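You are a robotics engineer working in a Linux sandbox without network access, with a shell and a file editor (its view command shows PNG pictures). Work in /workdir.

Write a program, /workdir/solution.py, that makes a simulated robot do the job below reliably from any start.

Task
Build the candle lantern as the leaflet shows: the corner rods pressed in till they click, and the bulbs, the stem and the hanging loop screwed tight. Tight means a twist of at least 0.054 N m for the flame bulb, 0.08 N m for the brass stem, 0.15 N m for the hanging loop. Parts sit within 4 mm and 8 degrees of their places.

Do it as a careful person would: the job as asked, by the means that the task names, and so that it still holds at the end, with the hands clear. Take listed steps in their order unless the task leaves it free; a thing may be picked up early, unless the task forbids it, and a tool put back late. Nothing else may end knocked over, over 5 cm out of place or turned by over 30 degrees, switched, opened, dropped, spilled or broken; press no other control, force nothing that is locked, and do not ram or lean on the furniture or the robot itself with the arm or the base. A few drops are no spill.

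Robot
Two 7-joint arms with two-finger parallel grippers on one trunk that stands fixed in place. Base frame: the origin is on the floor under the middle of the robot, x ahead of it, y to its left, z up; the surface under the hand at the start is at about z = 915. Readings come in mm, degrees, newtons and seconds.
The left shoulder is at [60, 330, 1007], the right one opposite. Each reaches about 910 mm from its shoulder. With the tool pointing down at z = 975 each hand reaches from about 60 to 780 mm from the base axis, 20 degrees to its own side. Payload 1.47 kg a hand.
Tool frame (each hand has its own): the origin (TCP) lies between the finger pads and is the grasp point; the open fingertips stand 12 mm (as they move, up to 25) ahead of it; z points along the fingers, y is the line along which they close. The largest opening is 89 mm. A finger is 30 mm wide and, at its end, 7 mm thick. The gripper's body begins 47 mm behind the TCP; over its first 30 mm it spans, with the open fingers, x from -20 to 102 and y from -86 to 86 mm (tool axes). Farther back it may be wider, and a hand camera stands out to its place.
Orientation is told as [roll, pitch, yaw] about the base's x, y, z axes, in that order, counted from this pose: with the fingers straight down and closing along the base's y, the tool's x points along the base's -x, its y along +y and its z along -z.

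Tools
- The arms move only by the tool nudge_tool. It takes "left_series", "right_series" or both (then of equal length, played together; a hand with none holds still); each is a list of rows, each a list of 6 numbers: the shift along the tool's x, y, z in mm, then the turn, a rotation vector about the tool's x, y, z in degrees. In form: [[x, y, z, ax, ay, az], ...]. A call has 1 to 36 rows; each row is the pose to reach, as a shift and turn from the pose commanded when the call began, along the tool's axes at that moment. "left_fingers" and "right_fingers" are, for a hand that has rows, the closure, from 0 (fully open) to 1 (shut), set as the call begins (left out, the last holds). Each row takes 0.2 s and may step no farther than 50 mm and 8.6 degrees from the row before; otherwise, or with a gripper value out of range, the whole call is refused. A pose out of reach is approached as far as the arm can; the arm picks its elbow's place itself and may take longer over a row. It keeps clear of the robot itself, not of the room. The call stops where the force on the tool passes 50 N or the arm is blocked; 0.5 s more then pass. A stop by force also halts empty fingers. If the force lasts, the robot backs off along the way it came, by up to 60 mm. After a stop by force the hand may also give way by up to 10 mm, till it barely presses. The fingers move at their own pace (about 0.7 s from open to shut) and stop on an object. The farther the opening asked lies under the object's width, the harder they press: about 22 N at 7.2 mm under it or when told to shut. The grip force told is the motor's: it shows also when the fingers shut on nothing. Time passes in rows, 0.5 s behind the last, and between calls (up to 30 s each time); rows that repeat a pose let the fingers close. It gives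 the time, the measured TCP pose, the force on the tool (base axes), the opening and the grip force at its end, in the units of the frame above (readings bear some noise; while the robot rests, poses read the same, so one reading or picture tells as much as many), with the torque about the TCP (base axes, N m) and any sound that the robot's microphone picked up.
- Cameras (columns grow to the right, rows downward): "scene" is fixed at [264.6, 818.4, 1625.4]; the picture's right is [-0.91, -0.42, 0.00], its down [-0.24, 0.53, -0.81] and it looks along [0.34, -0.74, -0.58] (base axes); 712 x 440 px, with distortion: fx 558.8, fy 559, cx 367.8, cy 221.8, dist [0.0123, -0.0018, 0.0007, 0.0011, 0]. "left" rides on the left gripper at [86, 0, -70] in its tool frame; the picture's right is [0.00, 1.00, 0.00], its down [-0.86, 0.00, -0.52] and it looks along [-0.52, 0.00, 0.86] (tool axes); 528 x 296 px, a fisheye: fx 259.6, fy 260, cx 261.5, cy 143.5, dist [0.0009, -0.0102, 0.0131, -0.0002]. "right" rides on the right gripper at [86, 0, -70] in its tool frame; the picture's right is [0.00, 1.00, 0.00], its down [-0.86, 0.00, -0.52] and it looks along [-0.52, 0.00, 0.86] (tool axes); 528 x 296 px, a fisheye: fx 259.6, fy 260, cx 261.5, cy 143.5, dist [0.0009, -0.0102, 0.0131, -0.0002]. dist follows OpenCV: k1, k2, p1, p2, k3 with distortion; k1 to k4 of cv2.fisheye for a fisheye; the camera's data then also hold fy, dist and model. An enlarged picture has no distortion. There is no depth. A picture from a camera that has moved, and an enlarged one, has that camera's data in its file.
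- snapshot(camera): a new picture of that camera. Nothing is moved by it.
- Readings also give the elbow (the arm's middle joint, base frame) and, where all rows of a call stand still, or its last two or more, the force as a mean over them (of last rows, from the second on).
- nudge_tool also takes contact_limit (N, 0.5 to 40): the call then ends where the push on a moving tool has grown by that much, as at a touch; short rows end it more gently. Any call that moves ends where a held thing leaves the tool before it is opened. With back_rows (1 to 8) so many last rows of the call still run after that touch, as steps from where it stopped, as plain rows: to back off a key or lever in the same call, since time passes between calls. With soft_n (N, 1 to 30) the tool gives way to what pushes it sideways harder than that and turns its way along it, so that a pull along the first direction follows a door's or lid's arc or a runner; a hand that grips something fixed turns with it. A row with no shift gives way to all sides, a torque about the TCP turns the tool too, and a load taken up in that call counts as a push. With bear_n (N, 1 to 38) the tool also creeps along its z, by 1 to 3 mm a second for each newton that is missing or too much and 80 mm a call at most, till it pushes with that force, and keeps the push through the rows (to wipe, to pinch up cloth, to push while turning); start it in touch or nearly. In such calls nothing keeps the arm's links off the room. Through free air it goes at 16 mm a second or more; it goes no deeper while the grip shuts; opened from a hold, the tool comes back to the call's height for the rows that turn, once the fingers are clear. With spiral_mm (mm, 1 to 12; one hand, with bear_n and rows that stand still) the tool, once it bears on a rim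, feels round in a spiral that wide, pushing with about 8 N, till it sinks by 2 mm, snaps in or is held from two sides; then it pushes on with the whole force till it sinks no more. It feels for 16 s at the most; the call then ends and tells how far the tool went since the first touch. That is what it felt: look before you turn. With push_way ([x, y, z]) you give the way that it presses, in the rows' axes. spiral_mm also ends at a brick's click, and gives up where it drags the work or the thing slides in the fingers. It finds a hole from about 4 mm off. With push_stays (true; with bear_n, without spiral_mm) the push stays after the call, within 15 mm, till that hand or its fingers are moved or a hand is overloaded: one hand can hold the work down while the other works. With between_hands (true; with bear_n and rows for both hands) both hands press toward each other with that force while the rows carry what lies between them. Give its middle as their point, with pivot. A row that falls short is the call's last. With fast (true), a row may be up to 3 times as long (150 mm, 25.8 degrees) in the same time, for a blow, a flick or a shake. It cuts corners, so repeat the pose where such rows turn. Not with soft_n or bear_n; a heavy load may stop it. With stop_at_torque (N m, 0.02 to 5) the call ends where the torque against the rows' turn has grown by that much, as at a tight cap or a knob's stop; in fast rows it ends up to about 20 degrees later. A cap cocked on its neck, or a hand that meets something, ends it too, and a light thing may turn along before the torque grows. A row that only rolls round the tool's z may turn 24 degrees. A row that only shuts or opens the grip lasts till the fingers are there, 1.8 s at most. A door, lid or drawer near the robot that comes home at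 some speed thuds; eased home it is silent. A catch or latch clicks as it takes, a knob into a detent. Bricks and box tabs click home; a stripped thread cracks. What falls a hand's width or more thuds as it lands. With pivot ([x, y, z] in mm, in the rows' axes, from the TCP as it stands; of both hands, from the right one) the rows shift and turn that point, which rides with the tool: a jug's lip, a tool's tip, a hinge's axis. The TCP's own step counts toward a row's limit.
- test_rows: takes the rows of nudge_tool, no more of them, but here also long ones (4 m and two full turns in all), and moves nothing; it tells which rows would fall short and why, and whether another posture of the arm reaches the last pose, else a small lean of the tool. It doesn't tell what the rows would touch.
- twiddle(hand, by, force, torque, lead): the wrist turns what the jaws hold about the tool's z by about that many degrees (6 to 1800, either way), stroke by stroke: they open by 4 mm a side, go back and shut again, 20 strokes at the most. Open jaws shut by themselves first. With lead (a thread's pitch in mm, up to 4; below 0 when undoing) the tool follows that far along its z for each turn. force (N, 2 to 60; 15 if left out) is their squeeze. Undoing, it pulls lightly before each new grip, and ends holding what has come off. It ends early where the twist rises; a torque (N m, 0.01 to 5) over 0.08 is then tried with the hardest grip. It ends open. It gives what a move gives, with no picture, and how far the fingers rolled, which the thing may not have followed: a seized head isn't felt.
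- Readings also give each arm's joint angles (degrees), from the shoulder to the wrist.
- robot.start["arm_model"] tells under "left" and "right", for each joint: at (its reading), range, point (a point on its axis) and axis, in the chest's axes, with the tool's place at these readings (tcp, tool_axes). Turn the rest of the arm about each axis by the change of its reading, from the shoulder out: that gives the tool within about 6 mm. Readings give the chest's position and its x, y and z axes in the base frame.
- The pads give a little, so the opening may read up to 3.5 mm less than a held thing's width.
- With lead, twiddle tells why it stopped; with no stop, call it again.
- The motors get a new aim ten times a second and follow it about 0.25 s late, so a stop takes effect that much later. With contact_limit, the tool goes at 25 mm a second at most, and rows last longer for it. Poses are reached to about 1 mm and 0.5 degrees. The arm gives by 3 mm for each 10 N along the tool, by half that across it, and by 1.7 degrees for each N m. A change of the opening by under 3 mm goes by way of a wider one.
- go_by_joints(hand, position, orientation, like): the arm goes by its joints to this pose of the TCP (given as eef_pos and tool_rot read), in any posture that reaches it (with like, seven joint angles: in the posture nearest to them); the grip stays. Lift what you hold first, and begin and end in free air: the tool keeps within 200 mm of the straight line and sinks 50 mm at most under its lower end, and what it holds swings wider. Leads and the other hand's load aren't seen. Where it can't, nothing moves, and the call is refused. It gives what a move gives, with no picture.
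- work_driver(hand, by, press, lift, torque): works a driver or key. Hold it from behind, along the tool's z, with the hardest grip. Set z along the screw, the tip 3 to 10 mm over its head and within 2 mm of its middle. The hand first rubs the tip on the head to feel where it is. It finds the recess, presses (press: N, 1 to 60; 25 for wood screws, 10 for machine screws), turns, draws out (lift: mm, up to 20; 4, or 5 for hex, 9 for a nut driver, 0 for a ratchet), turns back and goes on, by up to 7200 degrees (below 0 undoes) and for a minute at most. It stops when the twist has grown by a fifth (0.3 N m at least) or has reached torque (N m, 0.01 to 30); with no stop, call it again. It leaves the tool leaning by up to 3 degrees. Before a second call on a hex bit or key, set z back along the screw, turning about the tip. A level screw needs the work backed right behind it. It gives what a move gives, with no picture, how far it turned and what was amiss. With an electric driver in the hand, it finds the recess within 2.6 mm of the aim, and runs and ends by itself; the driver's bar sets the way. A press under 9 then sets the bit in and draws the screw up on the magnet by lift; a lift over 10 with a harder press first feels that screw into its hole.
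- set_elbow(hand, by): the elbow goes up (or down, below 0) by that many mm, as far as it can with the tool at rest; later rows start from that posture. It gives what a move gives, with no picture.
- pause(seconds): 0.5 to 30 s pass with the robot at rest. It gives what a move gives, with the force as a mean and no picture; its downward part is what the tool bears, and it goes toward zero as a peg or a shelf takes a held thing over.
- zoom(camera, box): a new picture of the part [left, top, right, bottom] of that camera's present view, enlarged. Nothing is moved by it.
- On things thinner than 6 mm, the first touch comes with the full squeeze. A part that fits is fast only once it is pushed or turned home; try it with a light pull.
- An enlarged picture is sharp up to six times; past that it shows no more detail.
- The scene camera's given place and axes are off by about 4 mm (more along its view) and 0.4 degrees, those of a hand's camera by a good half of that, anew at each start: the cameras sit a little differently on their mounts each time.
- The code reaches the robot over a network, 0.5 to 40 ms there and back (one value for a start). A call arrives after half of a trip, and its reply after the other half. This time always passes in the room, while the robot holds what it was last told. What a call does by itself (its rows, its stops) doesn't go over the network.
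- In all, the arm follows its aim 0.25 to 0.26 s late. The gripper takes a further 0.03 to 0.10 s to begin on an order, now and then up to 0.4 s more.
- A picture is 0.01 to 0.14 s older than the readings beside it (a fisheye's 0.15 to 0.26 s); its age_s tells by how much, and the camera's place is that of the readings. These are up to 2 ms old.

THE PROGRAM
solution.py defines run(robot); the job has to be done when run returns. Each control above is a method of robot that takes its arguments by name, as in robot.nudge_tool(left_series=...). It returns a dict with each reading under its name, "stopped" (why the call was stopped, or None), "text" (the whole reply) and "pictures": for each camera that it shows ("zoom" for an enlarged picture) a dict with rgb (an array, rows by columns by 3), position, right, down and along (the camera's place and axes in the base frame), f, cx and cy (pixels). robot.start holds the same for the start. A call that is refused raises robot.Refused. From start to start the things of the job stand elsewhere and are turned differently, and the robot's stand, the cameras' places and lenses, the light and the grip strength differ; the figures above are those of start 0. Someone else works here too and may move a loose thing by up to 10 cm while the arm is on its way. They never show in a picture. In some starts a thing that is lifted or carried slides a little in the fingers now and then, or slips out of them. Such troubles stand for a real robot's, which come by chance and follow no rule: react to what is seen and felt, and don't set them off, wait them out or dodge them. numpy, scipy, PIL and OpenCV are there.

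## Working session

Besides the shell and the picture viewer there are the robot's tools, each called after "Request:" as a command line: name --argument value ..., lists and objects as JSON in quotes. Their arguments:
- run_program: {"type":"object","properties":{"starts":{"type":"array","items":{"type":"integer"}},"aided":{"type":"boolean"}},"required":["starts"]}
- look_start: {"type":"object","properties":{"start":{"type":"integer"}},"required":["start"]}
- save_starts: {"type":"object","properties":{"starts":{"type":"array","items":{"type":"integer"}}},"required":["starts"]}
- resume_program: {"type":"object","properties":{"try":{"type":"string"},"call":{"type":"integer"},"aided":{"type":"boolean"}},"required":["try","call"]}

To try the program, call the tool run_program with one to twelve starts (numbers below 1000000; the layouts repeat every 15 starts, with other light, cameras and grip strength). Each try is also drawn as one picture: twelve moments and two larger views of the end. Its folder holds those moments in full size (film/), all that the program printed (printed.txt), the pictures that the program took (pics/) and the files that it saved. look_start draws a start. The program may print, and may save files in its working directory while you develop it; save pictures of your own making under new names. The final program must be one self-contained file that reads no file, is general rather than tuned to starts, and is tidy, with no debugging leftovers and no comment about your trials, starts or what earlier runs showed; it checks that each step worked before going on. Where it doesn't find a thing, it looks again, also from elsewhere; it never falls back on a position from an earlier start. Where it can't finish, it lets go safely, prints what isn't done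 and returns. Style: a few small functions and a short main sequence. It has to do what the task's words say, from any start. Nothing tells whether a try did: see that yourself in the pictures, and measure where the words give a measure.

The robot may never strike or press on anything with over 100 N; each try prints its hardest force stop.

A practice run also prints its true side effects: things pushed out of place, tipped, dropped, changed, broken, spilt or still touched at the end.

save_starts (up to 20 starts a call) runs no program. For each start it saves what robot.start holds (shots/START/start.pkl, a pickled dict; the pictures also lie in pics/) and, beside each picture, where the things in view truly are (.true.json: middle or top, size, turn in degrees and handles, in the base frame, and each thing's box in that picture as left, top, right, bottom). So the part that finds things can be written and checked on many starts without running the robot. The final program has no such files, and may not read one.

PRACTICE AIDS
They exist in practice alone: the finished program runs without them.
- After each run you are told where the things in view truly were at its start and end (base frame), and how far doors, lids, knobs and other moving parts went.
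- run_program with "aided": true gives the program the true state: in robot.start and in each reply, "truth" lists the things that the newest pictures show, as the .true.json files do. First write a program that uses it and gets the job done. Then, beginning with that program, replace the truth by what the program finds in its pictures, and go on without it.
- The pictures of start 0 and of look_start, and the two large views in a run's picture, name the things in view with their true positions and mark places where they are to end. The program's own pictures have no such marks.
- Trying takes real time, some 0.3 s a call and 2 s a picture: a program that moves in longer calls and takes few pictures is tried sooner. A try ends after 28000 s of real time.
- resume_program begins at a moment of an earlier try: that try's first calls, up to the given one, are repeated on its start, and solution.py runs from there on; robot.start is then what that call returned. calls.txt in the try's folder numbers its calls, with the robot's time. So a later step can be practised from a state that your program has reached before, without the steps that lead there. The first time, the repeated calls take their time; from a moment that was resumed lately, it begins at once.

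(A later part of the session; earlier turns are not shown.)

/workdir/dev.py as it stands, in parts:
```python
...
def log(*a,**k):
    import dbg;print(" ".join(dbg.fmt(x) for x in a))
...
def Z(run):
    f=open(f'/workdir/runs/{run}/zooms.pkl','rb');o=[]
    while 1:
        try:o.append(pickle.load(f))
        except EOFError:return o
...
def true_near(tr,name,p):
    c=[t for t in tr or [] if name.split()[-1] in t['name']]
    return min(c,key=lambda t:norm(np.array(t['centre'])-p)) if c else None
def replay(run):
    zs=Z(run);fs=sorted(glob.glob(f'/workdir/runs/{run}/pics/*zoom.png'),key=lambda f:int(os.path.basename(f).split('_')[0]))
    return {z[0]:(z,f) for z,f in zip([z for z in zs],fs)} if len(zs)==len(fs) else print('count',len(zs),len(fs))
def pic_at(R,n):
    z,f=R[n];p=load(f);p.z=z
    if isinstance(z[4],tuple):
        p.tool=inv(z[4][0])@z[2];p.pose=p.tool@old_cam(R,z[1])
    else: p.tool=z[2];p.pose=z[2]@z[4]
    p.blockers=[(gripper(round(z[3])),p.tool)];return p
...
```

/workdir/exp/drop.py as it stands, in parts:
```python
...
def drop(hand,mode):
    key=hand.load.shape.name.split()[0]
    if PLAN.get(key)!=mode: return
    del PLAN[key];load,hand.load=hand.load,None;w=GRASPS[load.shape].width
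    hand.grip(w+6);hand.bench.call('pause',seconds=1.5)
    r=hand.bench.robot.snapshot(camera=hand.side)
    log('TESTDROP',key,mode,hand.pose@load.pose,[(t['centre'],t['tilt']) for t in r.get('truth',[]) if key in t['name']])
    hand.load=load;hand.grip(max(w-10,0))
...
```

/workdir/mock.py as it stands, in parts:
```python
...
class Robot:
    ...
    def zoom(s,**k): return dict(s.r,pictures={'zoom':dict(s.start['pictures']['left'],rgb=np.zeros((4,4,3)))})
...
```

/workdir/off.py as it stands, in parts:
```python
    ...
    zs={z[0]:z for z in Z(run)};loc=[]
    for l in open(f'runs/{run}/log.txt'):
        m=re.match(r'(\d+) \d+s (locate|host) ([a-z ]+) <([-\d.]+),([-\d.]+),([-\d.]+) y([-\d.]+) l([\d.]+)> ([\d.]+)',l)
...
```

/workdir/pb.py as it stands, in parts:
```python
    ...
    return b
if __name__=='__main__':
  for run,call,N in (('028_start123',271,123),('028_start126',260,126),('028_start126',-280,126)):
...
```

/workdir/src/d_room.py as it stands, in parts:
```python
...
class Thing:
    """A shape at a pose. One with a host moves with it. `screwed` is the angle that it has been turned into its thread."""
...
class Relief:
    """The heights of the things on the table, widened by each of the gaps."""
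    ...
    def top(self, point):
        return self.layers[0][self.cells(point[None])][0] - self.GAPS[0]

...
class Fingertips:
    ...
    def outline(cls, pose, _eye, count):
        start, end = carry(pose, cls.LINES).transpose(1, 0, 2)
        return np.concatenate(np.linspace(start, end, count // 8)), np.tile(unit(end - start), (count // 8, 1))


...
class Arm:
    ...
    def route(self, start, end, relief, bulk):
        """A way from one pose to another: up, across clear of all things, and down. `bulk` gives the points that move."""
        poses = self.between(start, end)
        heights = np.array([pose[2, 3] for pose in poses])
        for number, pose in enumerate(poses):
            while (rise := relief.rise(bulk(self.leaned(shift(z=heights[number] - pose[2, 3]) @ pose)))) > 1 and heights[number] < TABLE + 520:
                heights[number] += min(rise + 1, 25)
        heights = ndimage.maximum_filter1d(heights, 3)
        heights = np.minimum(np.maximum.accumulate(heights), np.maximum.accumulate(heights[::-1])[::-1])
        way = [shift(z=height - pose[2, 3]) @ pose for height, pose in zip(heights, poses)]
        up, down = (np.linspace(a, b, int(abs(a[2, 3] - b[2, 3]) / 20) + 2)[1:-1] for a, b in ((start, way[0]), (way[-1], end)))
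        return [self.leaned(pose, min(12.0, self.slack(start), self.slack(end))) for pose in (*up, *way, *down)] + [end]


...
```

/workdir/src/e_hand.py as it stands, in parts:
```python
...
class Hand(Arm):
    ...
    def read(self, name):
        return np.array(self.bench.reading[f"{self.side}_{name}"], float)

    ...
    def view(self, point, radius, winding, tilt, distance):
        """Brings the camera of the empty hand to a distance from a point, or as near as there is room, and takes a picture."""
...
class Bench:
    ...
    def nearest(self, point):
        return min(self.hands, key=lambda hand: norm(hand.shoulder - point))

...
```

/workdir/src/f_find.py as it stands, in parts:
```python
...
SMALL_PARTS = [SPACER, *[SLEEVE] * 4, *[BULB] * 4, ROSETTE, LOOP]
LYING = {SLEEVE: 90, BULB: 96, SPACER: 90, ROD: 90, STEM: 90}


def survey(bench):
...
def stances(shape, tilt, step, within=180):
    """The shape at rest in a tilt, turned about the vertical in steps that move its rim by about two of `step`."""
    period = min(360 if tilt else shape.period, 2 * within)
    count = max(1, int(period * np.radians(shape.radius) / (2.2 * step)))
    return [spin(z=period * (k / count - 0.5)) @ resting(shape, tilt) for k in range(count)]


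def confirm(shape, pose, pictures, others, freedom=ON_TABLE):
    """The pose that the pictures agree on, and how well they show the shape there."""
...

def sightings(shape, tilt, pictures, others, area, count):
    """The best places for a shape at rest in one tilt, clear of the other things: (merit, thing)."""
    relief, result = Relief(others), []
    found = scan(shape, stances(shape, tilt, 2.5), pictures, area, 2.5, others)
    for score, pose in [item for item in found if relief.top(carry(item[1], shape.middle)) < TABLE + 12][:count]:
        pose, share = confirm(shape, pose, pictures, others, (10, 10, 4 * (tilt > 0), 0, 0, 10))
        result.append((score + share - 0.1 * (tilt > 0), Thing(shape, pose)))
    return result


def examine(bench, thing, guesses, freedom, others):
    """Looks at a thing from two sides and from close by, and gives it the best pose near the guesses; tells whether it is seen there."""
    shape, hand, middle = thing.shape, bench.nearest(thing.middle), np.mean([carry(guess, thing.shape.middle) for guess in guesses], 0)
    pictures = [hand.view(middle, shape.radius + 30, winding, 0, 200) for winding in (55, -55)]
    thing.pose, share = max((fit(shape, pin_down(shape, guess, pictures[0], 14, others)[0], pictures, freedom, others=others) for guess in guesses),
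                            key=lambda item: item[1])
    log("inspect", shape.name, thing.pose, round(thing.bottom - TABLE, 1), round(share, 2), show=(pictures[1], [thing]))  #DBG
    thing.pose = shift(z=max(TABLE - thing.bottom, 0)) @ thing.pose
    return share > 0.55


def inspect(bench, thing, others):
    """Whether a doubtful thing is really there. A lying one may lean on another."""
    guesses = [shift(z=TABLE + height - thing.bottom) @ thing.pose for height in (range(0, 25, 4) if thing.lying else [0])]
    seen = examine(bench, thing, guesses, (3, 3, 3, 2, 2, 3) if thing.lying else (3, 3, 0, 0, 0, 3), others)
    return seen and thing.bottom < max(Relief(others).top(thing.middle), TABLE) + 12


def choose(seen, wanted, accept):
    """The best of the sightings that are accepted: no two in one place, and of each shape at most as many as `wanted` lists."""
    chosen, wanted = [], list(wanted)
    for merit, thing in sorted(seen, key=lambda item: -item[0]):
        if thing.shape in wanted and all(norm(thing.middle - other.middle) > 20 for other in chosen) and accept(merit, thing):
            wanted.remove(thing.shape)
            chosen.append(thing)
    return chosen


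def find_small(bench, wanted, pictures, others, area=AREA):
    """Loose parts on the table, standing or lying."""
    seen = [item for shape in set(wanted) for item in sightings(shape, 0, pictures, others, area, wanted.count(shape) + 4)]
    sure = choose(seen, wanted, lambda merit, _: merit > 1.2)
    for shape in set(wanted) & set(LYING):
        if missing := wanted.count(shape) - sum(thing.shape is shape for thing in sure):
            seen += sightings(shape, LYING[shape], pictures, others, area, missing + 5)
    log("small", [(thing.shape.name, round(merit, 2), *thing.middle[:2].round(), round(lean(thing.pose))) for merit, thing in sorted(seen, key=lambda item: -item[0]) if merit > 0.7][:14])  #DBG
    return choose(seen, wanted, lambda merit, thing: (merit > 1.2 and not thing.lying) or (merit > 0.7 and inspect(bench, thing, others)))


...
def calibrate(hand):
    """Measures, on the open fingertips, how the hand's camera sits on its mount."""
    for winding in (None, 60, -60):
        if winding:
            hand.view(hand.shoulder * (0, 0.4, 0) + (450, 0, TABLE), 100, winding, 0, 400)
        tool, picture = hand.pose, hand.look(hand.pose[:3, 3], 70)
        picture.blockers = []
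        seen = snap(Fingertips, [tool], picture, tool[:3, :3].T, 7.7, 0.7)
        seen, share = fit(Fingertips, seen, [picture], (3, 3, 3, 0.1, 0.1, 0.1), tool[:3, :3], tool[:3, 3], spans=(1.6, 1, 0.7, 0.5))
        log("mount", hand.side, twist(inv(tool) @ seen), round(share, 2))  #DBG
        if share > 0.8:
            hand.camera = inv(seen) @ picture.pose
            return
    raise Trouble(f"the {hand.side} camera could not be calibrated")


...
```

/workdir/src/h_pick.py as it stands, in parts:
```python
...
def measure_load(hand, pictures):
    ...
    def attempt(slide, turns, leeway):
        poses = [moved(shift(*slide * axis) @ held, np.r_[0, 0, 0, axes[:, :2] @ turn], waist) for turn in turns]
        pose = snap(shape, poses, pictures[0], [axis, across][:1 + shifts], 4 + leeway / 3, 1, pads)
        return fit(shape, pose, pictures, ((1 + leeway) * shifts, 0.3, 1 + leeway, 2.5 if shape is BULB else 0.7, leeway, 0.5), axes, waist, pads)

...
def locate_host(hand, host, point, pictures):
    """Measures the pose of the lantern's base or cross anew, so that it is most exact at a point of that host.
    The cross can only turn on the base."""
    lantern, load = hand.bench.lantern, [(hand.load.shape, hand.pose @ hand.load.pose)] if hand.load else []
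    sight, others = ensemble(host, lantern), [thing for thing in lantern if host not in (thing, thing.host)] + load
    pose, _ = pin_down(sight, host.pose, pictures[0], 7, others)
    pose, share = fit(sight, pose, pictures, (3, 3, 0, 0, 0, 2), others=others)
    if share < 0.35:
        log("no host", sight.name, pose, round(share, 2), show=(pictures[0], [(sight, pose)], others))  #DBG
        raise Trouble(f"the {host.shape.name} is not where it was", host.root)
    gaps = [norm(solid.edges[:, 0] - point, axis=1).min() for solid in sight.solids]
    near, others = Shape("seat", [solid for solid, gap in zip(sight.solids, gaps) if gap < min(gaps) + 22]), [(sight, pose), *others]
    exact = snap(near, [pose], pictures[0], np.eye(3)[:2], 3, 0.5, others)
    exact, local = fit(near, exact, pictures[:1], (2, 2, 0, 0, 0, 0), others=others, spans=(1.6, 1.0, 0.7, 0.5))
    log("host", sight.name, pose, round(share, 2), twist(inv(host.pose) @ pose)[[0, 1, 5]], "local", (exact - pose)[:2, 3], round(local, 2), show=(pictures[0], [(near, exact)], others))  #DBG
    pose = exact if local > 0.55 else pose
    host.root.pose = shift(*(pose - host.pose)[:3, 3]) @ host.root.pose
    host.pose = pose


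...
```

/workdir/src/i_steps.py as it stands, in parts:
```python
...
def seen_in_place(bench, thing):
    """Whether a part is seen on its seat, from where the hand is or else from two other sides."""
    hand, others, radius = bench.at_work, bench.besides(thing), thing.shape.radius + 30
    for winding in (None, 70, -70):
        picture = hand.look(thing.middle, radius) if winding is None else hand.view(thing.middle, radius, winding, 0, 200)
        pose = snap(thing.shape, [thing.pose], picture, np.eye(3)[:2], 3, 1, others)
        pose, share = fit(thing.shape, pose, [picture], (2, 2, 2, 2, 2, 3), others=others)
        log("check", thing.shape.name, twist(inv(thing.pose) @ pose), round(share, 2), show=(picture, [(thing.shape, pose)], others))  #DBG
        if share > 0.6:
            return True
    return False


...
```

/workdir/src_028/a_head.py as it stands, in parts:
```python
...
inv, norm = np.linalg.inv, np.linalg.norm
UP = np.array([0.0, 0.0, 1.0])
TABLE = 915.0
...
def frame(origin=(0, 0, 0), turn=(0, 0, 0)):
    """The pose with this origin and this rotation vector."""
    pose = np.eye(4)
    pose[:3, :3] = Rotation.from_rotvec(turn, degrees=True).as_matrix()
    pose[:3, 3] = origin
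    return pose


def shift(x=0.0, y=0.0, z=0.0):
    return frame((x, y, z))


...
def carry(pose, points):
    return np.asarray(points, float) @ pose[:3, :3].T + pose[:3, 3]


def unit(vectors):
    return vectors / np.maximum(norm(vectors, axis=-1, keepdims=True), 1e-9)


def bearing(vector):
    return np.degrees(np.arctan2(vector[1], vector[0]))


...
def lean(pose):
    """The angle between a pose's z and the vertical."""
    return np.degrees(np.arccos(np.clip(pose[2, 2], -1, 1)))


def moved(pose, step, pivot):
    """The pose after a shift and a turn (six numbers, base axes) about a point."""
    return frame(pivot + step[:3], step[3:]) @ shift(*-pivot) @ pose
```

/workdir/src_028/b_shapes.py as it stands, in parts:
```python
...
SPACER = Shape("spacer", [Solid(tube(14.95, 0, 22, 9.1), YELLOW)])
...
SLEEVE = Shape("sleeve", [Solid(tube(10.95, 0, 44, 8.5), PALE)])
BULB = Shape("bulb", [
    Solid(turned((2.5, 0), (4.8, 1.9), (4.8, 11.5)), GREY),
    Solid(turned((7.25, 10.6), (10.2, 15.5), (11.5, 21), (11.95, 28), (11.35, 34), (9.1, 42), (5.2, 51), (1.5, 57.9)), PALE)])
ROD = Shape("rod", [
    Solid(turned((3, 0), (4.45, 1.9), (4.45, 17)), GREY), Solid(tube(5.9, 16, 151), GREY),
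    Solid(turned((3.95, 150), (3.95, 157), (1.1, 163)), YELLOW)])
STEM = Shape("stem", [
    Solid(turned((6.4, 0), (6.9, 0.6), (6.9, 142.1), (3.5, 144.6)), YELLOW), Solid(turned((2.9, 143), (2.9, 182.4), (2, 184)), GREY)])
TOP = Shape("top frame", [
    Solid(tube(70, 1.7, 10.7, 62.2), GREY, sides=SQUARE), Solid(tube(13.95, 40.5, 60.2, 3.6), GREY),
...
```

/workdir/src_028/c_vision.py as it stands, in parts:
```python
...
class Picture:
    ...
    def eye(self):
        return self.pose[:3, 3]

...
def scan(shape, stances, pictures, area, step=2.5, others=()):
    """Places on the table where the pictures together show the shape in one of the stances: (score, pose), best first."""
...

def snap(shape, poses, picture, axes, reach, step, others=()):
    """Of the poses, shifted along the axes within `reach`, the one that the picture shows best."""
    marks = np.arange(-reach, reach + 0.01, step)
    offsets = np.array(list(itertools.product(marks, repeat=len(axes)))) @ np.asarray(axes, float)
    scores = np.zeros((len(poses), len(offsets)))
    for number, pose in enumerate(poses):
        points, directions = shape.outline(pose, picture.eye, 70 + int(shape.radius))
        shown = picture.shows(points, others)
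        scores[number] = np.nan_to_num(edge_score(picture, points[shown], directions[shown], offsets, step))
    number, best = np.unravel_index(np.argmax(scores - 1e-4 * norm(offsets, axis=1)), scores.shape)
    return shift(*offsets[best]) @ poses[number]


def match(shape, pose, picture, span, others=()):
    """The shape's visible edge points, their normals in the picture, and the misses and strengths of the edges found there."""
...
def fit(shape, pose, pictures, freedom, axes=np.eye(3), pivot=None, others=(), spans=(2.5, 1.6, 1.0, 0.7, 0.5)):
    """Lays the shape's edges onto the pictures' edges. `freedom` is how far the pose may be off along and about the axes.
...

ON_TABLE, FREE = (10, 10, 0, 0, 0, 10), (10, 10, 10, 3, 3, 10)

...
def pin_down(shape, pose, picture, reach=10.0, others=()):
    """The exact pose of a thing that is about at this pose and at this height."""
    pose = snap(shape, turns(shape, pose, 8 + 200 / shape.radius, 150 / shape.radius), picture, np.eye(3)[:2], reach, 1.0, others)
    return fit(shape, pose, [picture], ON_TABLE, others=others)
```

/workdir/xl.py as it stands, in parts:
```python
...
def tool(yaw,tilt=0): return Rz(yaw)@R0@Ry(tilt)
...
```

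View /workdir/v/a.png

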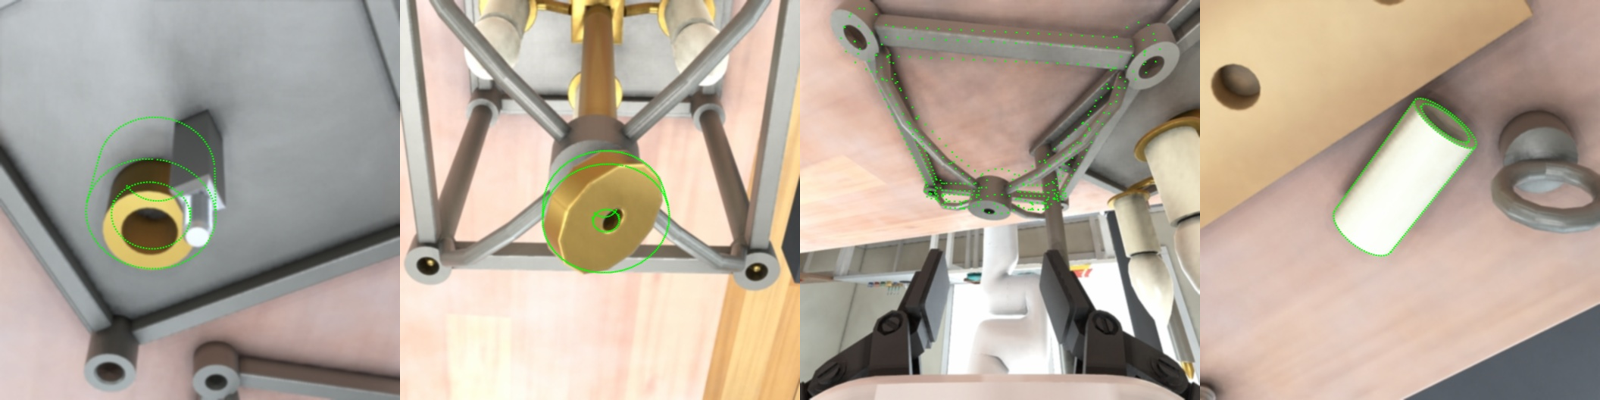

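```bash
cd /workdir; cp -r src src_029; grep -n "snap(" src/*.py | cut -c1-170; python3 - <<'E'
def sub(f,old,new,n=1):
    s=open(f).read();assert s.count(old)==n,(f,old,s.count(old));open(f,'w').write(s.replace(old,new))
C,D,E_,F,H,I='src/c_vision.py','src/d_room.py','src/e_hand.py','src/f_find.py','src/h_pick.py','src/i_steps.py'
sub(C,'''def snap(shape, poses, picture, axes, reach, step, others=()):
    """Of the poses, shifted along the axes within `reach`, the one that the picture shows best."""''','''def snap(shape, poses, pictures, axes, reach, step, others=()):
    """Of the poses, shifted along the axes within `reach`, the one that the pictures show best."""''')
sub(C,"    for number, pose in enumerate(poses):\n        points, directions = shape.outline(pose, picture.eye, 70","    for (number, pose), picture in itertools.product(enumerate(poses), pictures):\n        points, directions = shape.outline(pose, picture.eye, 70")
sub(C,"scores[number] = np.nan_to_num(edge_score","scores[number] += np.nan_to_num(edge_score")
sub(C,"150 / shape.radius), picture, np.eye(3)[:2]","150 / shape.radius), [picture], np.eye(3)[:2]")
sub(C,"ON_TABLE, FREE = (10, 10, 0, 0, 0, 10), (10, 10, 10, 3, 3, 10)","ON_TABLE = (10, 10, 0, 0, 0, 10)")
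sub(F,"snap(Fingertips, [tool], picture,","snap(Fingertips, [tool], [picture],")
sub(H,"snap(shape, poses, pictures[0],","snap(shape, poses, pictures[:1],")
sub(H,"snap(near, [pose], pictures[0],","snap(near, [pose], pictures[:1],")
sub(I,"snap(thing.shape, [thing.pose], picture,","snap(thing.shape, [thing.pose], [picture],")
s=open(F).read()
a=s.index('def sightings');b=s.index('def choose')
s=s[:a]+'''def sightings(shape, tilt, pictures, others, area, count):
    """The best places for a shape at rest in one tilt, clear of the other things: (merit, thing). On top of another it is never sure."""
    relief, result, step = Relief(others), [], np.clip(shape.radius / 16, 2.5, 6)
    found = scan(shape, stances(shape, tilt, step), pictures, area, step, others)
    for score, pose in [item for item in found if relief.top(carry(item[1], shape.middle)) < TABLE + shape.radius / 2][:count]:
        pose, share = confirm(shape, pose, pictures, others, (10, 10, 4 * (tilt > 0), 0, 0, 10))
        thing, merit = Thing(shape, pose), score + share - 0.1 * (tilt > 0)
        result.append((min(merit, SURE) if relief.top(thing.middle) > TABLE else merit, thing))
    return result


def tipped(thing, most):
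    """The thing's pose tipped to all sides by up to an angle, or turned if it is lying, with its lowest point kept at its height."""
    step = min(400 / thing.shape.radius, 12)
    angles, axis = step * np.arange(-(most // step), most // step + 1), thing.pose[:3, 2]
    axes = np.array([unit(np.cross(axis, UP)), UP / 2] if thing.lying else np.eye(3)[:2])
    turns = [pair @ axes for pair in itertools.product(angles, angles) if norm(pair) <= most]
    guesses = [Thing(thing.shape, moved(thing.pose, np.r_[0, 0, 0, turn], thing.middle)) for turn in sorted(turns, key=norm)]
    return [shift(z=thing.bottom - guess.bottom) @ guess.pose for guess in guesses]


def find_pose(thing, pictures, others, rise):
    """The pose of a thing that may be tipped and up to `rise` higher than is thought, and how well the pictures show it there."""
    poses, shape = tipped(thing, 36), thing.shape
    groups = [[shift(z=height) @ pose for pose in poses[start:end]] for height in np.arange(8, rise + 8, 20) for start, end in ((0, 1), (1, 21), (21, 60), (60, None))]
    poses = [snap(shape, group, pictures, np.eye(3), 12.5, 2.5, others) for group in groups if group]
    return max((fit(shape, pose, pictures, (5,) * 6, others=others, spans=(4, 3, 2.5, 1.6, 1.0, 0.7, 0.5)) for pose in poses), key=lambda item: item[1])


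def inspect(bench, thing, others, rise=20.0):
    """Looks at a thing from two sides and from close by, and measures its pose; tells whether it is really there."""
    hand, middle = bench.nearest(thing.middle), thing.middle + rise / 2 * UP
    pictures = [hand.view(middle, thing.shape.radius + 20 + rise / 2, winding, 0, 200) for winding in (55, -55)]
    pose, share = find_pose(thing, pictures, others, rise)
    log("inspect", thing.shape.name, thing.pose, rise, pose, round(share, 2), show=(pictures[1], [(thing.shape, pose)]))  #DBG
    thing.pose = pose
    if lean(pose) < 3 and pose[2, 3] < TABLE + 3:
        thing.pose = frame((*pose[:2, 3], TABLE), bearing(pose[:3, 0]) * UP)
    thing.pose = shift(z=max(TABLE + thing.shape.low[2] - thing.bottom, 0) * thing.lying) @ thing.pose
    return share > 0.55


'''+s[b:]
s=s.replace("LYING = {SLEEVE: 90, BULB: 96, SPACER: 90, ROD: 90, STEM: 90}\n","LYING = {SLEEVE: 90, BULB: 96, SPACER: 90, ROD: 90, STEM: 90}\nSURE = 1.2\n").replace("merit > 1.2","merit > SURE")
open(F,'w').write(s)
E
cat > fp.py <<'E'
from dev import *
import dev
from multiprocessing import Pool
SH={v.name:v for v in vars(dev).values() if isinstance(v,Shape)}
def cases():
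    for run in sorted(os.listdir('runs')):
        if run[:3] not in('027','028','029') or not os.path.isdir(f'runs/{run}/pics'): continue
        L=open(f'runs/{run}/log.txt').read().split('\n');n=0
        for k,l in enumerate(L):
            m=re.match(r'(\d+) \d+s inspect ([a-z ]+) <([-\d.]+),([-\d.]+),([-\d.]+) y([-\d.]+) l([\d.]+)>.* ([\d.]+)$',l)
            if m:
                n+=1
                if n<=(7 if run=='029_start50' else 3): yield run,int(m[1]),m[2],list(map(float,m.groups()[2:])),any('TESTDROP' in x or 'left the tool' in x for x in L[k-2:k])
def one(c):
    run,call,name,(x,y,z,yaw,ln,old),seat=c;R=replay(run)
    if R is None:
        zs=Z(run);fs=sorted(glob.glob(f'/workdir/runs/{run}/pics/*zoom.png'),key=lambda f:int(os.path.basename(f).split('_')[0]));R={z[0]:(z,f) for z,f in zip(zs,fs)}
    ks=[k for k in sorted(R) if k<=call][-2:];pics=[pic_at(R,k) for k in ks];sh=SH[name]
    if run[:3]<'029':
        for p in pics: p.pose=p.tool@shift(-.35,0,-.7)@inv(p.tool)@p.pose
    T=[Thing(SH[n],p) for n,p in pics[1].z[7]];rng=np.random.default_rng(call);out=[]
    P=np.array([x,y,915+z]);others=[t for t in T if not(t.shape is sh and norm((t.pose[:3,3]-P)[:2])<35)]
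    if run[:3]<'029' or not seat: others=[t for t in others if t.shape is not sh or norm(t.middle-P)>60]
    if ln>60:
        # lying: direction unknown from the log, take it from the scan of the close pictures
        f=scan(sh,stances(sh,LYING[sh],2.5),pics,P[:2,None]+(-45,45),2.5,others)
        if not f: return c,'none'
        th=Thing(sh,moved(f[0][1],np.r_[rng.normal(0,3,2),0,0,0,rng.normal(0,4)],carry(f[0][1],sh.middle)));rise=20
    else:
        seats={'spacer':(9,62),'cross':(31,50),'sleeve':(46,64),'bulb':(86,27),'stem':(63.8,62),'top frame':(165.8,60),'rosette':(226,40)}
        z0,rise=seats[name] if seat else (0,20)
        th=Thing(sh,frame((x+rng.normal(0,2),y+rng.normal(0,2),915+z0),(0,0,yaw+rng.normal(0,1.5))))
    t=time.time();pose,share=find_pose(th,pics,others,rise);u=Thing(sh,pose)
    tr=true_near(pics[1].z[5],name.split()[0] if name!='top frame' else name,u.middle)
    import dbg
    return c,f"{dbg.fmt(pose)} mid {u.middle.round(1)} bottom {u.bottom-915:.1f} share {share:.2f} {time.time()-t:.0f}s true {tr and (tr['centre'],tr['tilt'])}"
if __name__=='__main__':
    with Pool(2) as p:
        for c,o in p.imap(one,list(cases())): print(c[0][2:3]+c[0][9:],c[1],c[2],c[3][2:],int(c[4]),'|',o,flush=True)
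E
timeout 560 python3 fp.py
```

```text
src/c_vision.py:160:def snap(shape, poses, picture, axes, reach, step, others=()):
src/c_vision.py:225:    pose = snap(shape, turns(shape, pose, 8 + 200 / shape.radius, 150 / shape.radius), picture, np.eye(3)[:2], reach, 1.0, others)
src/f_find.py:134:        seen = snap(Fingertips, [tool], picture, tool[:3, :3].T, 7.7, 0.7)
src/h_pick.py:144:        pose = snap(shape, poses, pictures[0], [axis, across][:1 + shifts], 4 + leeway / 3, 1, pads)
src/h_pick.py:181:    exact = snap(near, [pose], pictures[0], np.eye(3)[:2], 3, 0.5, others)
src/i_steps.py:242:        pose = snap(thing.shape, [thing.pose], picture, np.eye(3)[:2], 3, 1, others)
7105 49 bulb [26.1, -50.1, 99.1, 0.57] 0 | <405.7,43.3,21.6 y-45.6 l96.3> mid [388.7  66.6 933.4] bottom 6.6 share 0.82 0s true ([389.0, 67.0, 934.0], 96)
7105 53 rosette [0.0, -0.3, 0.0, 0.48] 0 | <384.6,61.1,-0.8 y2.6 l3.1> mid [384.7  61.2 918.2] bottom -1.7 share 0.57 0s true ([385.0, 61.0, 919.0], 0)
7105 60 rosette [0.0, 0.5, 0.0, 0.17] 0 | <856.4,-423.5,-6.6 y1.5 l1.5> mid [ 856.4 -423.4  912.4] bottom -7.1 share 0.23 0s true ([385.0, 61.0, 919.0], 0)
7107 61 sleeve [0.0, -1.4, 0.0, 0.63] 0 | <667.0,15.8,0.1 y1.0 l0.4> mid [667.   15.9 937.1] bottom 0.1 share 0.91 0s true ([667.0, 16.0, 937.0], 0)
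7108 54 bulb [12.4, 10.1, 96.4, 0.64] 0 | <364.2,-361.6,13.5 y24.6 l96.4> mid [ 335.5 -364.1  925.3] bottom -1.5 share 0.82 0s true ([336.0, -364.0, 926.0], 96)
7111 53 bulb [13.2, -173.3, 97.2, 0.65] 0 | <449.8,180.7,13.7 y-147.2 l96.4> mid [478.4 183.8 925.5] bottom -1.4 share 0.86 0s true ([478.0, 184.0, 926.0], 96)
7111 60 spacer [0.0, 2.4, 0.0, 0.94] 0 | <692.8,-35.5,0.8 y3.5 l0.3> mid [692.8 -35.5 926.8] bottom 0.7 share 0.91 0s true ([693.0, -36.0, 926.0], 0)
7113 64 sleeve [0.0, -1.4, 0.0, 0.66] 0 | <767.6,-1.1,2.0 y-1.5 l0.4> mid [767.5  -1.2 939. ] bottom 1.9 share 0.94 0s true ([767.0, -1.0, 937.0], 0)
7118 49 bulb [16.8, 58.1, 94.6, 0.51] 0 | <841.1,351.5,14.5 y87.3 l95.6> mid [834.5 323.5 926.6] bottom -0.2 share 0.66 0s true ([799.0, -123.0, 944.0], 0)
7118 53 bulb [15.0, 70.6, 96.5, 0.47] 0 | <871.1,425.2,7.3 y-118.3 l67.9> mid [856.  403.  933.2] bottom 3.6 share 0.54 0s true ([799.0, -123.0, 944.0], 0)
7118 59 bulb [14.7, 178.8, 96.2, 0.35] 0 | <456.7,95.1,44.1 y-175.2 l132.9> mid [477.7  97.4 939.4] bottom 3.5 share 0.33 1s true ([546.0, -184.0, 944.0], 0)
8120 61 bulb [20.1, -55.3, 96.4, 0.78] 0 | <405.6,43.6,21.2 y-74.3 l96.3> mid [388.7  66.8 933. ] bottom 6.2 share 0.84 0s true None
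8122 51 sleeve [0.0, -1.4, 0.0, 0.58] 0 | <666.9,15.3,-0.2 y-1.2 l0.9> mid [667.1  15.6 936.8] bottom -0.4 share 0.66 0s true None
8123 50 bulb [11.8, 5.6, 96.1, 0.75] 0 | <364.1,-361.3,13.2 y10.3 l96.3> mid [ 335.4 -363.7  925. ] bottom -1.8 share 0.80 0s true None
8123 282 bulb [11.7, 11.6, 95.7, 0.74] 0 | <364.1,-361.3,13.1 y11.5 l95.8> mid [ 335.4 -363.8  925.1] bottom -1.7 share 0.77 0s true None
8126 49 bulb [12.3, 177.7, 96.1, 0.78] 0 | <449.6,180.8,13.4 y170.1 l95.7> mid [478.2 184.  925.5] bottom -1.3 share 0.81 0s true None
8126 280 bulb [12.5, -172.6, 96.5, 0.79] 0 | <449.7,180.6,13.6 y155.6 l96.3> mid [478.3 183.7 925.4] bottom -1.4 share 0.85 1s true None
8126 301 bulb [12.7, -169.9, 96.6, 0.82] 0 | <449.6,180.7,13.7 y176.1 l96.2> mid [478.2 183.9 925.6] bottom -1.2 share 0.85 1s true None
945 49 bulb [21.5, -50.9, 96.3, 0.79] 0 | <405.7,43.3,21.4 y-46.6 l96.2> mid [388.8  66.6 933.3] bottom 6.5 share 0.79 0s true ([389.0, 66.0, 934.0], 96)
945 81 spacer [61.6, -83.2, 0.1, 0.23] 1 | <551.4,116.2,85.6 y-81.7 l28.3> mid [ 551.4  111.  1010.3] bottom 78.6 share 0.33 2s true ([547.0, 154.0, 935.0], 0)
945 124 spacer [0.0, -2.5, 0.0, 0.23] 0 | <546.7,154.1,8.5 y-3.7 l0.1> mid [546.7 154.1 934.5] bottom 8.4 share 0.97 1s true ([547.0, 154.0, 935.0], 0)
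946 130 cross [31.3, 3.3, 0.1, 0.86] 1 | <391.0,135.7,31.3 y3.3 l0.1> mid [391.  135.7 976.4] bottom 31.3 share 0.86 13s true ([391.0, 136.0, 976.0], 0)
946 453 top frame [166.3, 3.1, 0.1, 0.76] 1 | <389.8,135.9,166.2 y3.1 l0.1> mid [ 389.9  135.9 1111.3] bottom 166.0 share 0.76 25s true ([390.0, 136.0, 1111.0], 0)
946 488 rosette [239.1, -100.9, 3.1, 0.39] 1 | <390.4,136.2,239.5 y-100.7 l36.6> mid [ 388.   136.4 1157.7] bottom 229.2 share 0.87 1s true ([388.0, 136.0, 1158.0], 37)
947 144 sleeve [11.8, 134.1, 90.8, 0.82] 0 | <360.2,-193.4,11.8 y-172.6 l90.7> mid [ 368.3 -213.9  926.5] bottom 0.3 share 0.83 0s true ([368.0, -214.0, 926.0], 90)
947 217 sleeve [11.2, 172.4, 90.6, 0.81] 0 | <360.4,-193.4,11.2 y-171.7 l90.6> mid [ 368.4 -213.9  926. ] bottom -0.2 share 0.81 0s true ([368.0, -214.0, 926.0], 90)
947 230 sleeve [10.8, 87.8, 89.3, 0.84] 0 | <360.4,-193.3,11.4 y-171.1 l90.7> mid [ 368.5 -213.8  926.1] bottom -0.1 share 0.84 0s true ([368.0, -214.0, 926.0], 90)
948 54 bulb [13.8, -0.7, 95.9, 0.77] 0 | <364.4,-361.5,13.8 y-2.8 l95.9> mid [ 335.7 -364.   925.8] bottom -1.0 share 0.77 0s true ([336.0, -364.0, 926.0], 96)
950 67 spacer [8.7, -58.0, 0.2, 0.96] 1 | <528.7,119.4,8.7 y-59.1 l0.2> mid [528.7 119.4 934.7] bottom 8.7 share 0.95 2s true ([529.0, 119.0, 935.0], 0)
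950 121 sleeve [46.5, 46.6, 0.2, 0.97] 1 | <529.8,71.9,46.5 y46.9 l0.2> mid [529.9  71.8 983.5] bottom 46.5 share 0.97 2s true ([530.0, 72.0, 983.0], 0)
950 207 bulb [86.9, 33.2, 0.2, 0.92] 1 | <483.7,118.0,86.9 y32.9 l0.2> mid [ 483.6  118.1 1030.9] bottom 86.9 share 0.92 1s true ([484.0, 118.0, 1030.0], 0)
950 441 stem [61.0, 35.8, 0.7, 0.62] 1 | <537.9,126.5,59.2 y37.4 l0.1> mid [ 537.8  126.6 1066.2] bottom 59.2 share 0.81 15s true None
951 65 bulb [13.5, -175.7, 96.0, 0.79] 0 | <449.6,180.4,13.1 y-170.3 l95.2> mid [478.2 183.7 925.5] bottom -1.3 share 0.82 0s true ([478.0, 184.0, 926.0], 96)
951 159 cross [30.5, -88.3, 0.1, 0.85] 1 | <485.4,35.3,30.5 y-88.3 l0.1> mid [485.4  35.4 975.6] bottom 30.4 share 0.85 13s true ([486.0, 35.0, 976.0], 0)
951 558 top frame [165.7, 1.8, 0.1, 0.74] 1 | <484.6,35.6,165.7 y1.8 l0.1> mid [ 484.7   35.6 1110.8] bottom 165.5 share 0.74 24s true ([485.0, 36.0, 1111.0], 0)
```

```bash
cd /workdir; wc -l src/*.py; cat src/a_head.py src/b_shapes.py
```

```text
   63 src/a_head.py
  159 src/b_shapes.py
  226 src/c_vision.py
  190 src/d_room.py
  177 src/e_hand.py
  178 src/f_find.py
  290 src/h_pick.py
  386 src/i_steps.py
 1669 total
"""Builds the candle lantern of the leaflet with two arms. Lengths are in mm, angles in degrees, poses 4 x 4 matrices."""
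import functools
import itertools
import re
from dataclasses import dataclass

import cv2
import numpy as np
from scipy import ndimage
from scipy.spatial.transform import Rotation

inv, norm = np.linalg.inv, np.linalg.norm
UP = np.array([0.0, 0.0, 1.0])
TABLE = 915.0


# ---------------------------------------------------------------- poses

def frame(origin=(0, 0, 0), turn=(0, 0, 0)):
    """The pose with this origin and this rotation vector."""
    pose = np.eye(4)
    pose[:3, :3] = Rotation.from_rotvec(turn, degrees=True).as_matrix()
    pose[:3, 3] = origin
    return pose


def shift(x=0.0, y=0.0, z=0.0):
    return frame((x, y, z))


def spin(x=0.0, y=0.0, z=0.0):
    return frame(turn=(x, y, z))


def twist(pose):
    """The six numbers of a pose: its origin and its rotation vector."""
    return np.r_[pose[:3, 3], Rotation.from_matrix(pose[:3, :3]).as_rotvec(degrees=True)]


def carry(pose, points):
    return np.asarray(points, float) @ pose[:3, :3].T + pose[:3, 3]


def unit(vectors):
    return vectors / np.maximum(norm(vectors, axis=-1, keepdims=True), 1e-9)


def bearing(vector):
    return np.degrees(np.arctan2(vector[1], vector[0]))


def wrap(angle, period=360.0):
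    return (angle + period / 2) % period - period / 2


def lean(pose):
    """The angle between a pose's z and the vertical."""
    return np.degrees(np.arccos(np.clip(pose[2, 2], -1, 1)))


def moved(pose, step, pivot):
    """The pose after a shift and a turn (six numbers, base axes) about a point."""
    return frame(pivot + step[:3], step[3:]) @ shift(*-pivot) @ pose


# ---------------------------------------------------------------- shapes

PALE, GREY, YELLOW, TAN = range(4)


class Solid:
    """A closed (radius, height) profile swept round z: as a circle, or as a rectangle with these half sides."""
    GRAIN = 4

    def __init__(self, profile, colour, place=np.eye(4), sides=None):
        self.profile, self.colour, self.place, self.sides = np.array(profile, float), colour, place, sides
        angles = np.radians(np.arange(0, 360, 10))
        ring = np.array([(1, 1), (-1, 1), (-1, -1), (1, -1)]) * sides if sides else np.c_[np.cos(angles), np.sin(angles)]
        radius, height = self.profile.T
        corner = np.dstack([radius[:, None, None] * ring, np.repeat(height[:, None], len(ring), 1)])
        corner = carry(place, corner)
        above, beside = np.roll(corner, -1, 0), np.roll(corner, -1, 1)
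        across = np.c_[np.roll(ring, -1, 0) - ring, np.zeros(len(ring))] @ place[:3, :3].T
        normal = unit(np.cross(across, above - corner))
        real = np.maximum(radius, np.roll(radius, -1)) > 0
        self.edges = np.concatenate([np.stack([corner, beside, normal, np.roll(normal, 1, 0)], 2)[radius > 0],
                                     np.stack([corner, above, normal, np.roll(normal, 1, 1)], 2)[real]]).reshape(-1, 4, 3)
        self.faces = np.stack([corner, beside, above, np.roll(above, -1, 1), normal], 2)[real].reshape(-1, 5, 3)
        self.floor = height.min()
        section = np.zeros((int(np.ptp(height) * self.GRAIN) + 5, int(radius.max() * self.GRAIN) + 3), np.uint8)
        cv2.fillPoly(section, [np.rint((self.profile - (0, self.floor)) * self.GRAIN + (0, 2)).astype(np.int32)], 1)
        self.section = cv2.erode(section, np.ones((5, 5), np.uint8)) > 0

    def at(self, pose):
        return Solid(self.profile, self.colour, pose @ self.place, self.sides)

    def holds(self, points):
        x, y, z = np.moveaxis(carry(inv(self.place), points), -1, 0)
        radius = np.maximum(abs(x) / self.sides[0], abs(y) / self.sides[1]) if self.sides else np.sqrt(x * x + y * y)
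        rows, columns = self.section.shape
        return self.section[np.clip((z - self.floor) * self.GRAIN + 2.5, 0, rows - 1).astype(int),
                            np.minimum(radius * self.GRAIN + 0.5, columns - 1).astype(int)]


class Shape:
    """A thing made of solids. It looks the same after a turn of `period` about its z (0: after any turn)."""

    def __init__(self, name, solids, period=0):
        self.name, self.solids, self.period = name, solids, period
        self.edges = np.concatenate([solid.edges for solid in solids])
        self.sharp = (self.edges[:, 2] * self.edges[:, 3]).sum(1) < 0.75
        self.low, self.high = self.edges[:, 0].min(0), self.edges[:, 0].max(0)
        self.middle, self.radius = (self.low + self.high) / 2, norm(self.high - self.low) / 2
        faces = np.concatenate([solid.faces for solid in solids])
        area = norm(np.cross(faces[:, 3] - faces[:, 0], faces[:, 2] - faces[:, 1]), axis=1) / 2
        count = int(np.clip(area.sum() / 25, 150, 1500))
        pick = np.searchsorted(np.cumsum(area), (np.arange(count) + 0.5) * area.sum() / count)
        u, v = (np.arange(count)[:, None] * (0.7549, 0.5698) % 1).T[..., None]
        a, b, c, d, self.normals = faces[pick].transpose(1, 0, 2)
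        self.skin = (a * (1 - u) + b * u) * (1 - v) + (c * (1 - u) + d * u) * v
        self.cloud = np.concatenate([self.skin, self.edges[::3, 0]])
        self.colours = np.concatenate([[solid.colour] * len(solid.faces) for solid in solids])[pick]

    def hides(self, points, eye):
        """Which points (own frame) this shape hides from the eye."""
        rays = unit(eye - points)
        with np.errstate(divide="ignore", invalid="ignore"):
            walls = np.array([(self.low - points) / rays, (self.high - points) / rays])
        near, far = np.maximum(np.nanmax(walls.min(0), 1), 0.8), np.nanmin(walls.max(0), 1)
        hidden, meets = np.zeros(len(points), bool), far > near
        if meets.any():
            steps = np.linspace(0, 1, int(np.clip((far - near)[meets].max() / 1.5, 4, 48)))
            depth = near[meets, None] + (far - near)[meets, None] * steps
            samples = points[meets, None] + rays[meets, None] * depth[..., None]
            hidden[meets] = np.any([solid.holds(samples).any(1) for solid in self.solids], 0)
        return hidden

    def outline(self, pose, eye, count):
        """Points on the edges that the eye sees, with the edges' directions (base frame)."""
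        eye = carry(inv(pose), eye)
        start, end, left, right = self.edges.transpose(1, 0, 2)
        sight = unit(eye - start)
        front = np.array([(left * sight).sum(1) > 0, (right * sight).sum(1) > 0])
        shown = (front[0] != front[1]) | (self.sharp & front.any(0))
        start, along = start[shown], (end - start)[shown]
        lengths = norm(np.cross(along, sight[shown]), axis=1) + 1e-6
        marks = (np.arange(count) + 0.5) * lengths.sum() / count
        pick = np.searchsorted(np.cumsum(lengths), marks)
        points = start[pick] + along[pick] * (1 - (np.cumsum(lengths)[pick] - marks) / lengths[pick])[:, None]
        seen = ~self.hides(points, eye)
        return carry(pose, points[seen]), unit(along[pick][seen]) @ pose[:3, :3].T

    def face(self, eye, count):
        """Points on the surface that the eye sees, with their colour classes (own frame)."""
        pick = np.flatnonzero((self.normals * unit(eye - self.skin)).sum(1) > 0.4)
        pick = pick[::max(1, len(pick) // count)]
        pick = pick[~self.hides(self.skin[pick], eye)]
        return self.skin[pick], self.colours[pick]


def tube(outer, bottom, top, inner=0.0):
    return [(inner, bottom), (outer, bottom), (outer, top), (inner, top)]


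def turned(*outline):
    return [(0, outline[0][1]), *outline, (0, outline[-1][1])]


def block(low, high, colour=GREY, place=np.eye(4)):
    middle, half = np.add(low, high) / 2, np.subtract(high, low) / 2
    size = half[:2].min()
    return Solid(tube(size, low[2], high[2]), colour, place @ shift(*middle[:2]), tuple(half[:2] / size))


def wire(start, end, radius, colour):
    along = np.subtract(end, start, dtype=float)
    turn = unit(np.cross(UP, along)) * np.degrees(np.arccos(unit(along)[2]))
    return Solid(tube(radius, 0, norm(along)), colour, frame(start, turn))


def fourfold(*solids):
    return [solid.at(spin(z=90 * k)) for k in range(4) for solid in solids]


SQUARE = (1, 1)
CORNERS = [spin(z=90 * k) @ shift(66, 66) for k in range(4)]
SOCKETS = [spin(z=90 * k) @ shift(46) for k in range(4)]
ROD_HOLES = [shift(0, 100 - 50 * k, 7.5) for k in range(5)]
ARCH = [(9, 9, 50), (28, 28, 46), (46, 46, 36), (57, 57, 23), (59, 59, 12)]

BASE = Shape("base", [
    Solid(tube(75.9, 2, 9.3), GREY, sides=SQUARE), Solid(tube(69.5, 8, 15.8, 62.6), GREY, sides=SQUARE),
    Solid(turned((6, 8), (6, 51.4), (4, 56)), GREY, sides=SQUARE), Solid(turned((3.9, 55), (3.9, 69.5), (2.7, 71)), GREY),
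    *fourfold(Solid(tube(9.45, 8, 31, 5.3), GREY, CORNERS[0]))], 90)
SPACER = Shape("spacer", [Solid(tube(14.95, 0, 22, 9.1), YELLOW)])
CROSS = Shape("cross", [
    Solid(tube(12.8, 0, 28.1, 6.4), YELLOW, sides=SQUARE),
    *fourfold(Solid(tube(14.65, 13.1, 15.1), YELLOW, SOCKETS[0]), Solid(tube(7.75, 15, 60.2, 5.75), GREY, SOCKETS[0]),
              wire((12, 0, 11.8), (34, 0, 5.5), 2.7, YELLOW))], 90)
SLEEVE = Shape("sleeve", [Solid(tube(10.95, 0, 44, 8.5), PALE)])
BULB = Shape("bulb", [
    Solid(turned((2.5, 0), (4.8, 1.9), (4.8, 11.5)), GREY),
    Solid(turned((7.25, 10.6), (10.2, 15.5), (11.5, 21), (11.95, 28), (11.35, 34), (9.1, 42), (5.2, 51), (1.5, 57.9)), PALE)])
ROD = Shape("rod", [
    Solid(turned((3, 0), (4.45, 1.9), (4.45, 17)), GREY), Solid(tube(5.9, 16, 151), GREY),
    Solid(turned((3.95, 150), (3.95, 157), (1.1, 163)), YELLOW)])
STEM = Shape("stem", [
    Solid(turned((6.4, 0), (6.9, 0.6), (6.9, 142.1), (3.5, 144.6)), YELLOW), Solid(turned((2.9, 143), (2.9, 182.4), (2, 184)), GREY)])
TOP = Shape("top frame", [
    Solid(tube(70, 1.7, 10.7, 62.2), GREY, sides=SQUARE), Solid(tube(13.95, 40.5, 60.2, 3.6), GREY),
    *fourfold(Solid(tube(9.45, 0, 14, 4.45), GREY, CORNERS[0]), *[wire(a, b, 3, GREY) for a, b in zip(ARCH, ARCH[1:])])], 90)
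ROSETTE = Shape("rosette", [Solid(tube(17.4, 0, 8, 3.6), YELLOW)])
LOOP = Shape("loop", [
    Solid(turned((10.9, 0), (10.9, 12.3), (5, 16)), GREY),
    Solid([(13.85 + 3.1 * np.cos(a), 3.1 * np.sin(a)) for a in np.radians(np.arange(0, 360, 30))], GREY, frame((0, 0, 31.1), (90, 0, 0)))], 180)
ROD_RACK = Shape("rod rack", [block((-32, -130, 0), (32, 130, 38), TAN)], 180)
FULL_RACK = Shape("full rod rack", [*ROD_RACK.solids, *[solid.at(hole) for part, hole in zip([ROD] * 4 + [STEM], ROD_HOLES)
                                                        for solid in part.solids]], 360)
BULB_RACK = Shape("bulb rack", [block((-27, -98, 0), (27, 98, 19), TAN), *[Solid(tube(6.3, 19, 19.5), GREY, shift(0, 75 - 50 * k)) for k in range(4)]], 180)
LEAFLET = Shape("leaflet", [block((0, -210, 0), (4, 210, 300), PALE, shift(z=3) @ spin(y=28))], 360)
LEAFLET_STAND = Shape("leaflet's stand", [block((0, -215, 0), (230, 215, 25))])
FENCE = Shape("far end of the table, with the kitchen things", [block((280, 0, 0), (900, 60, 230))])
```

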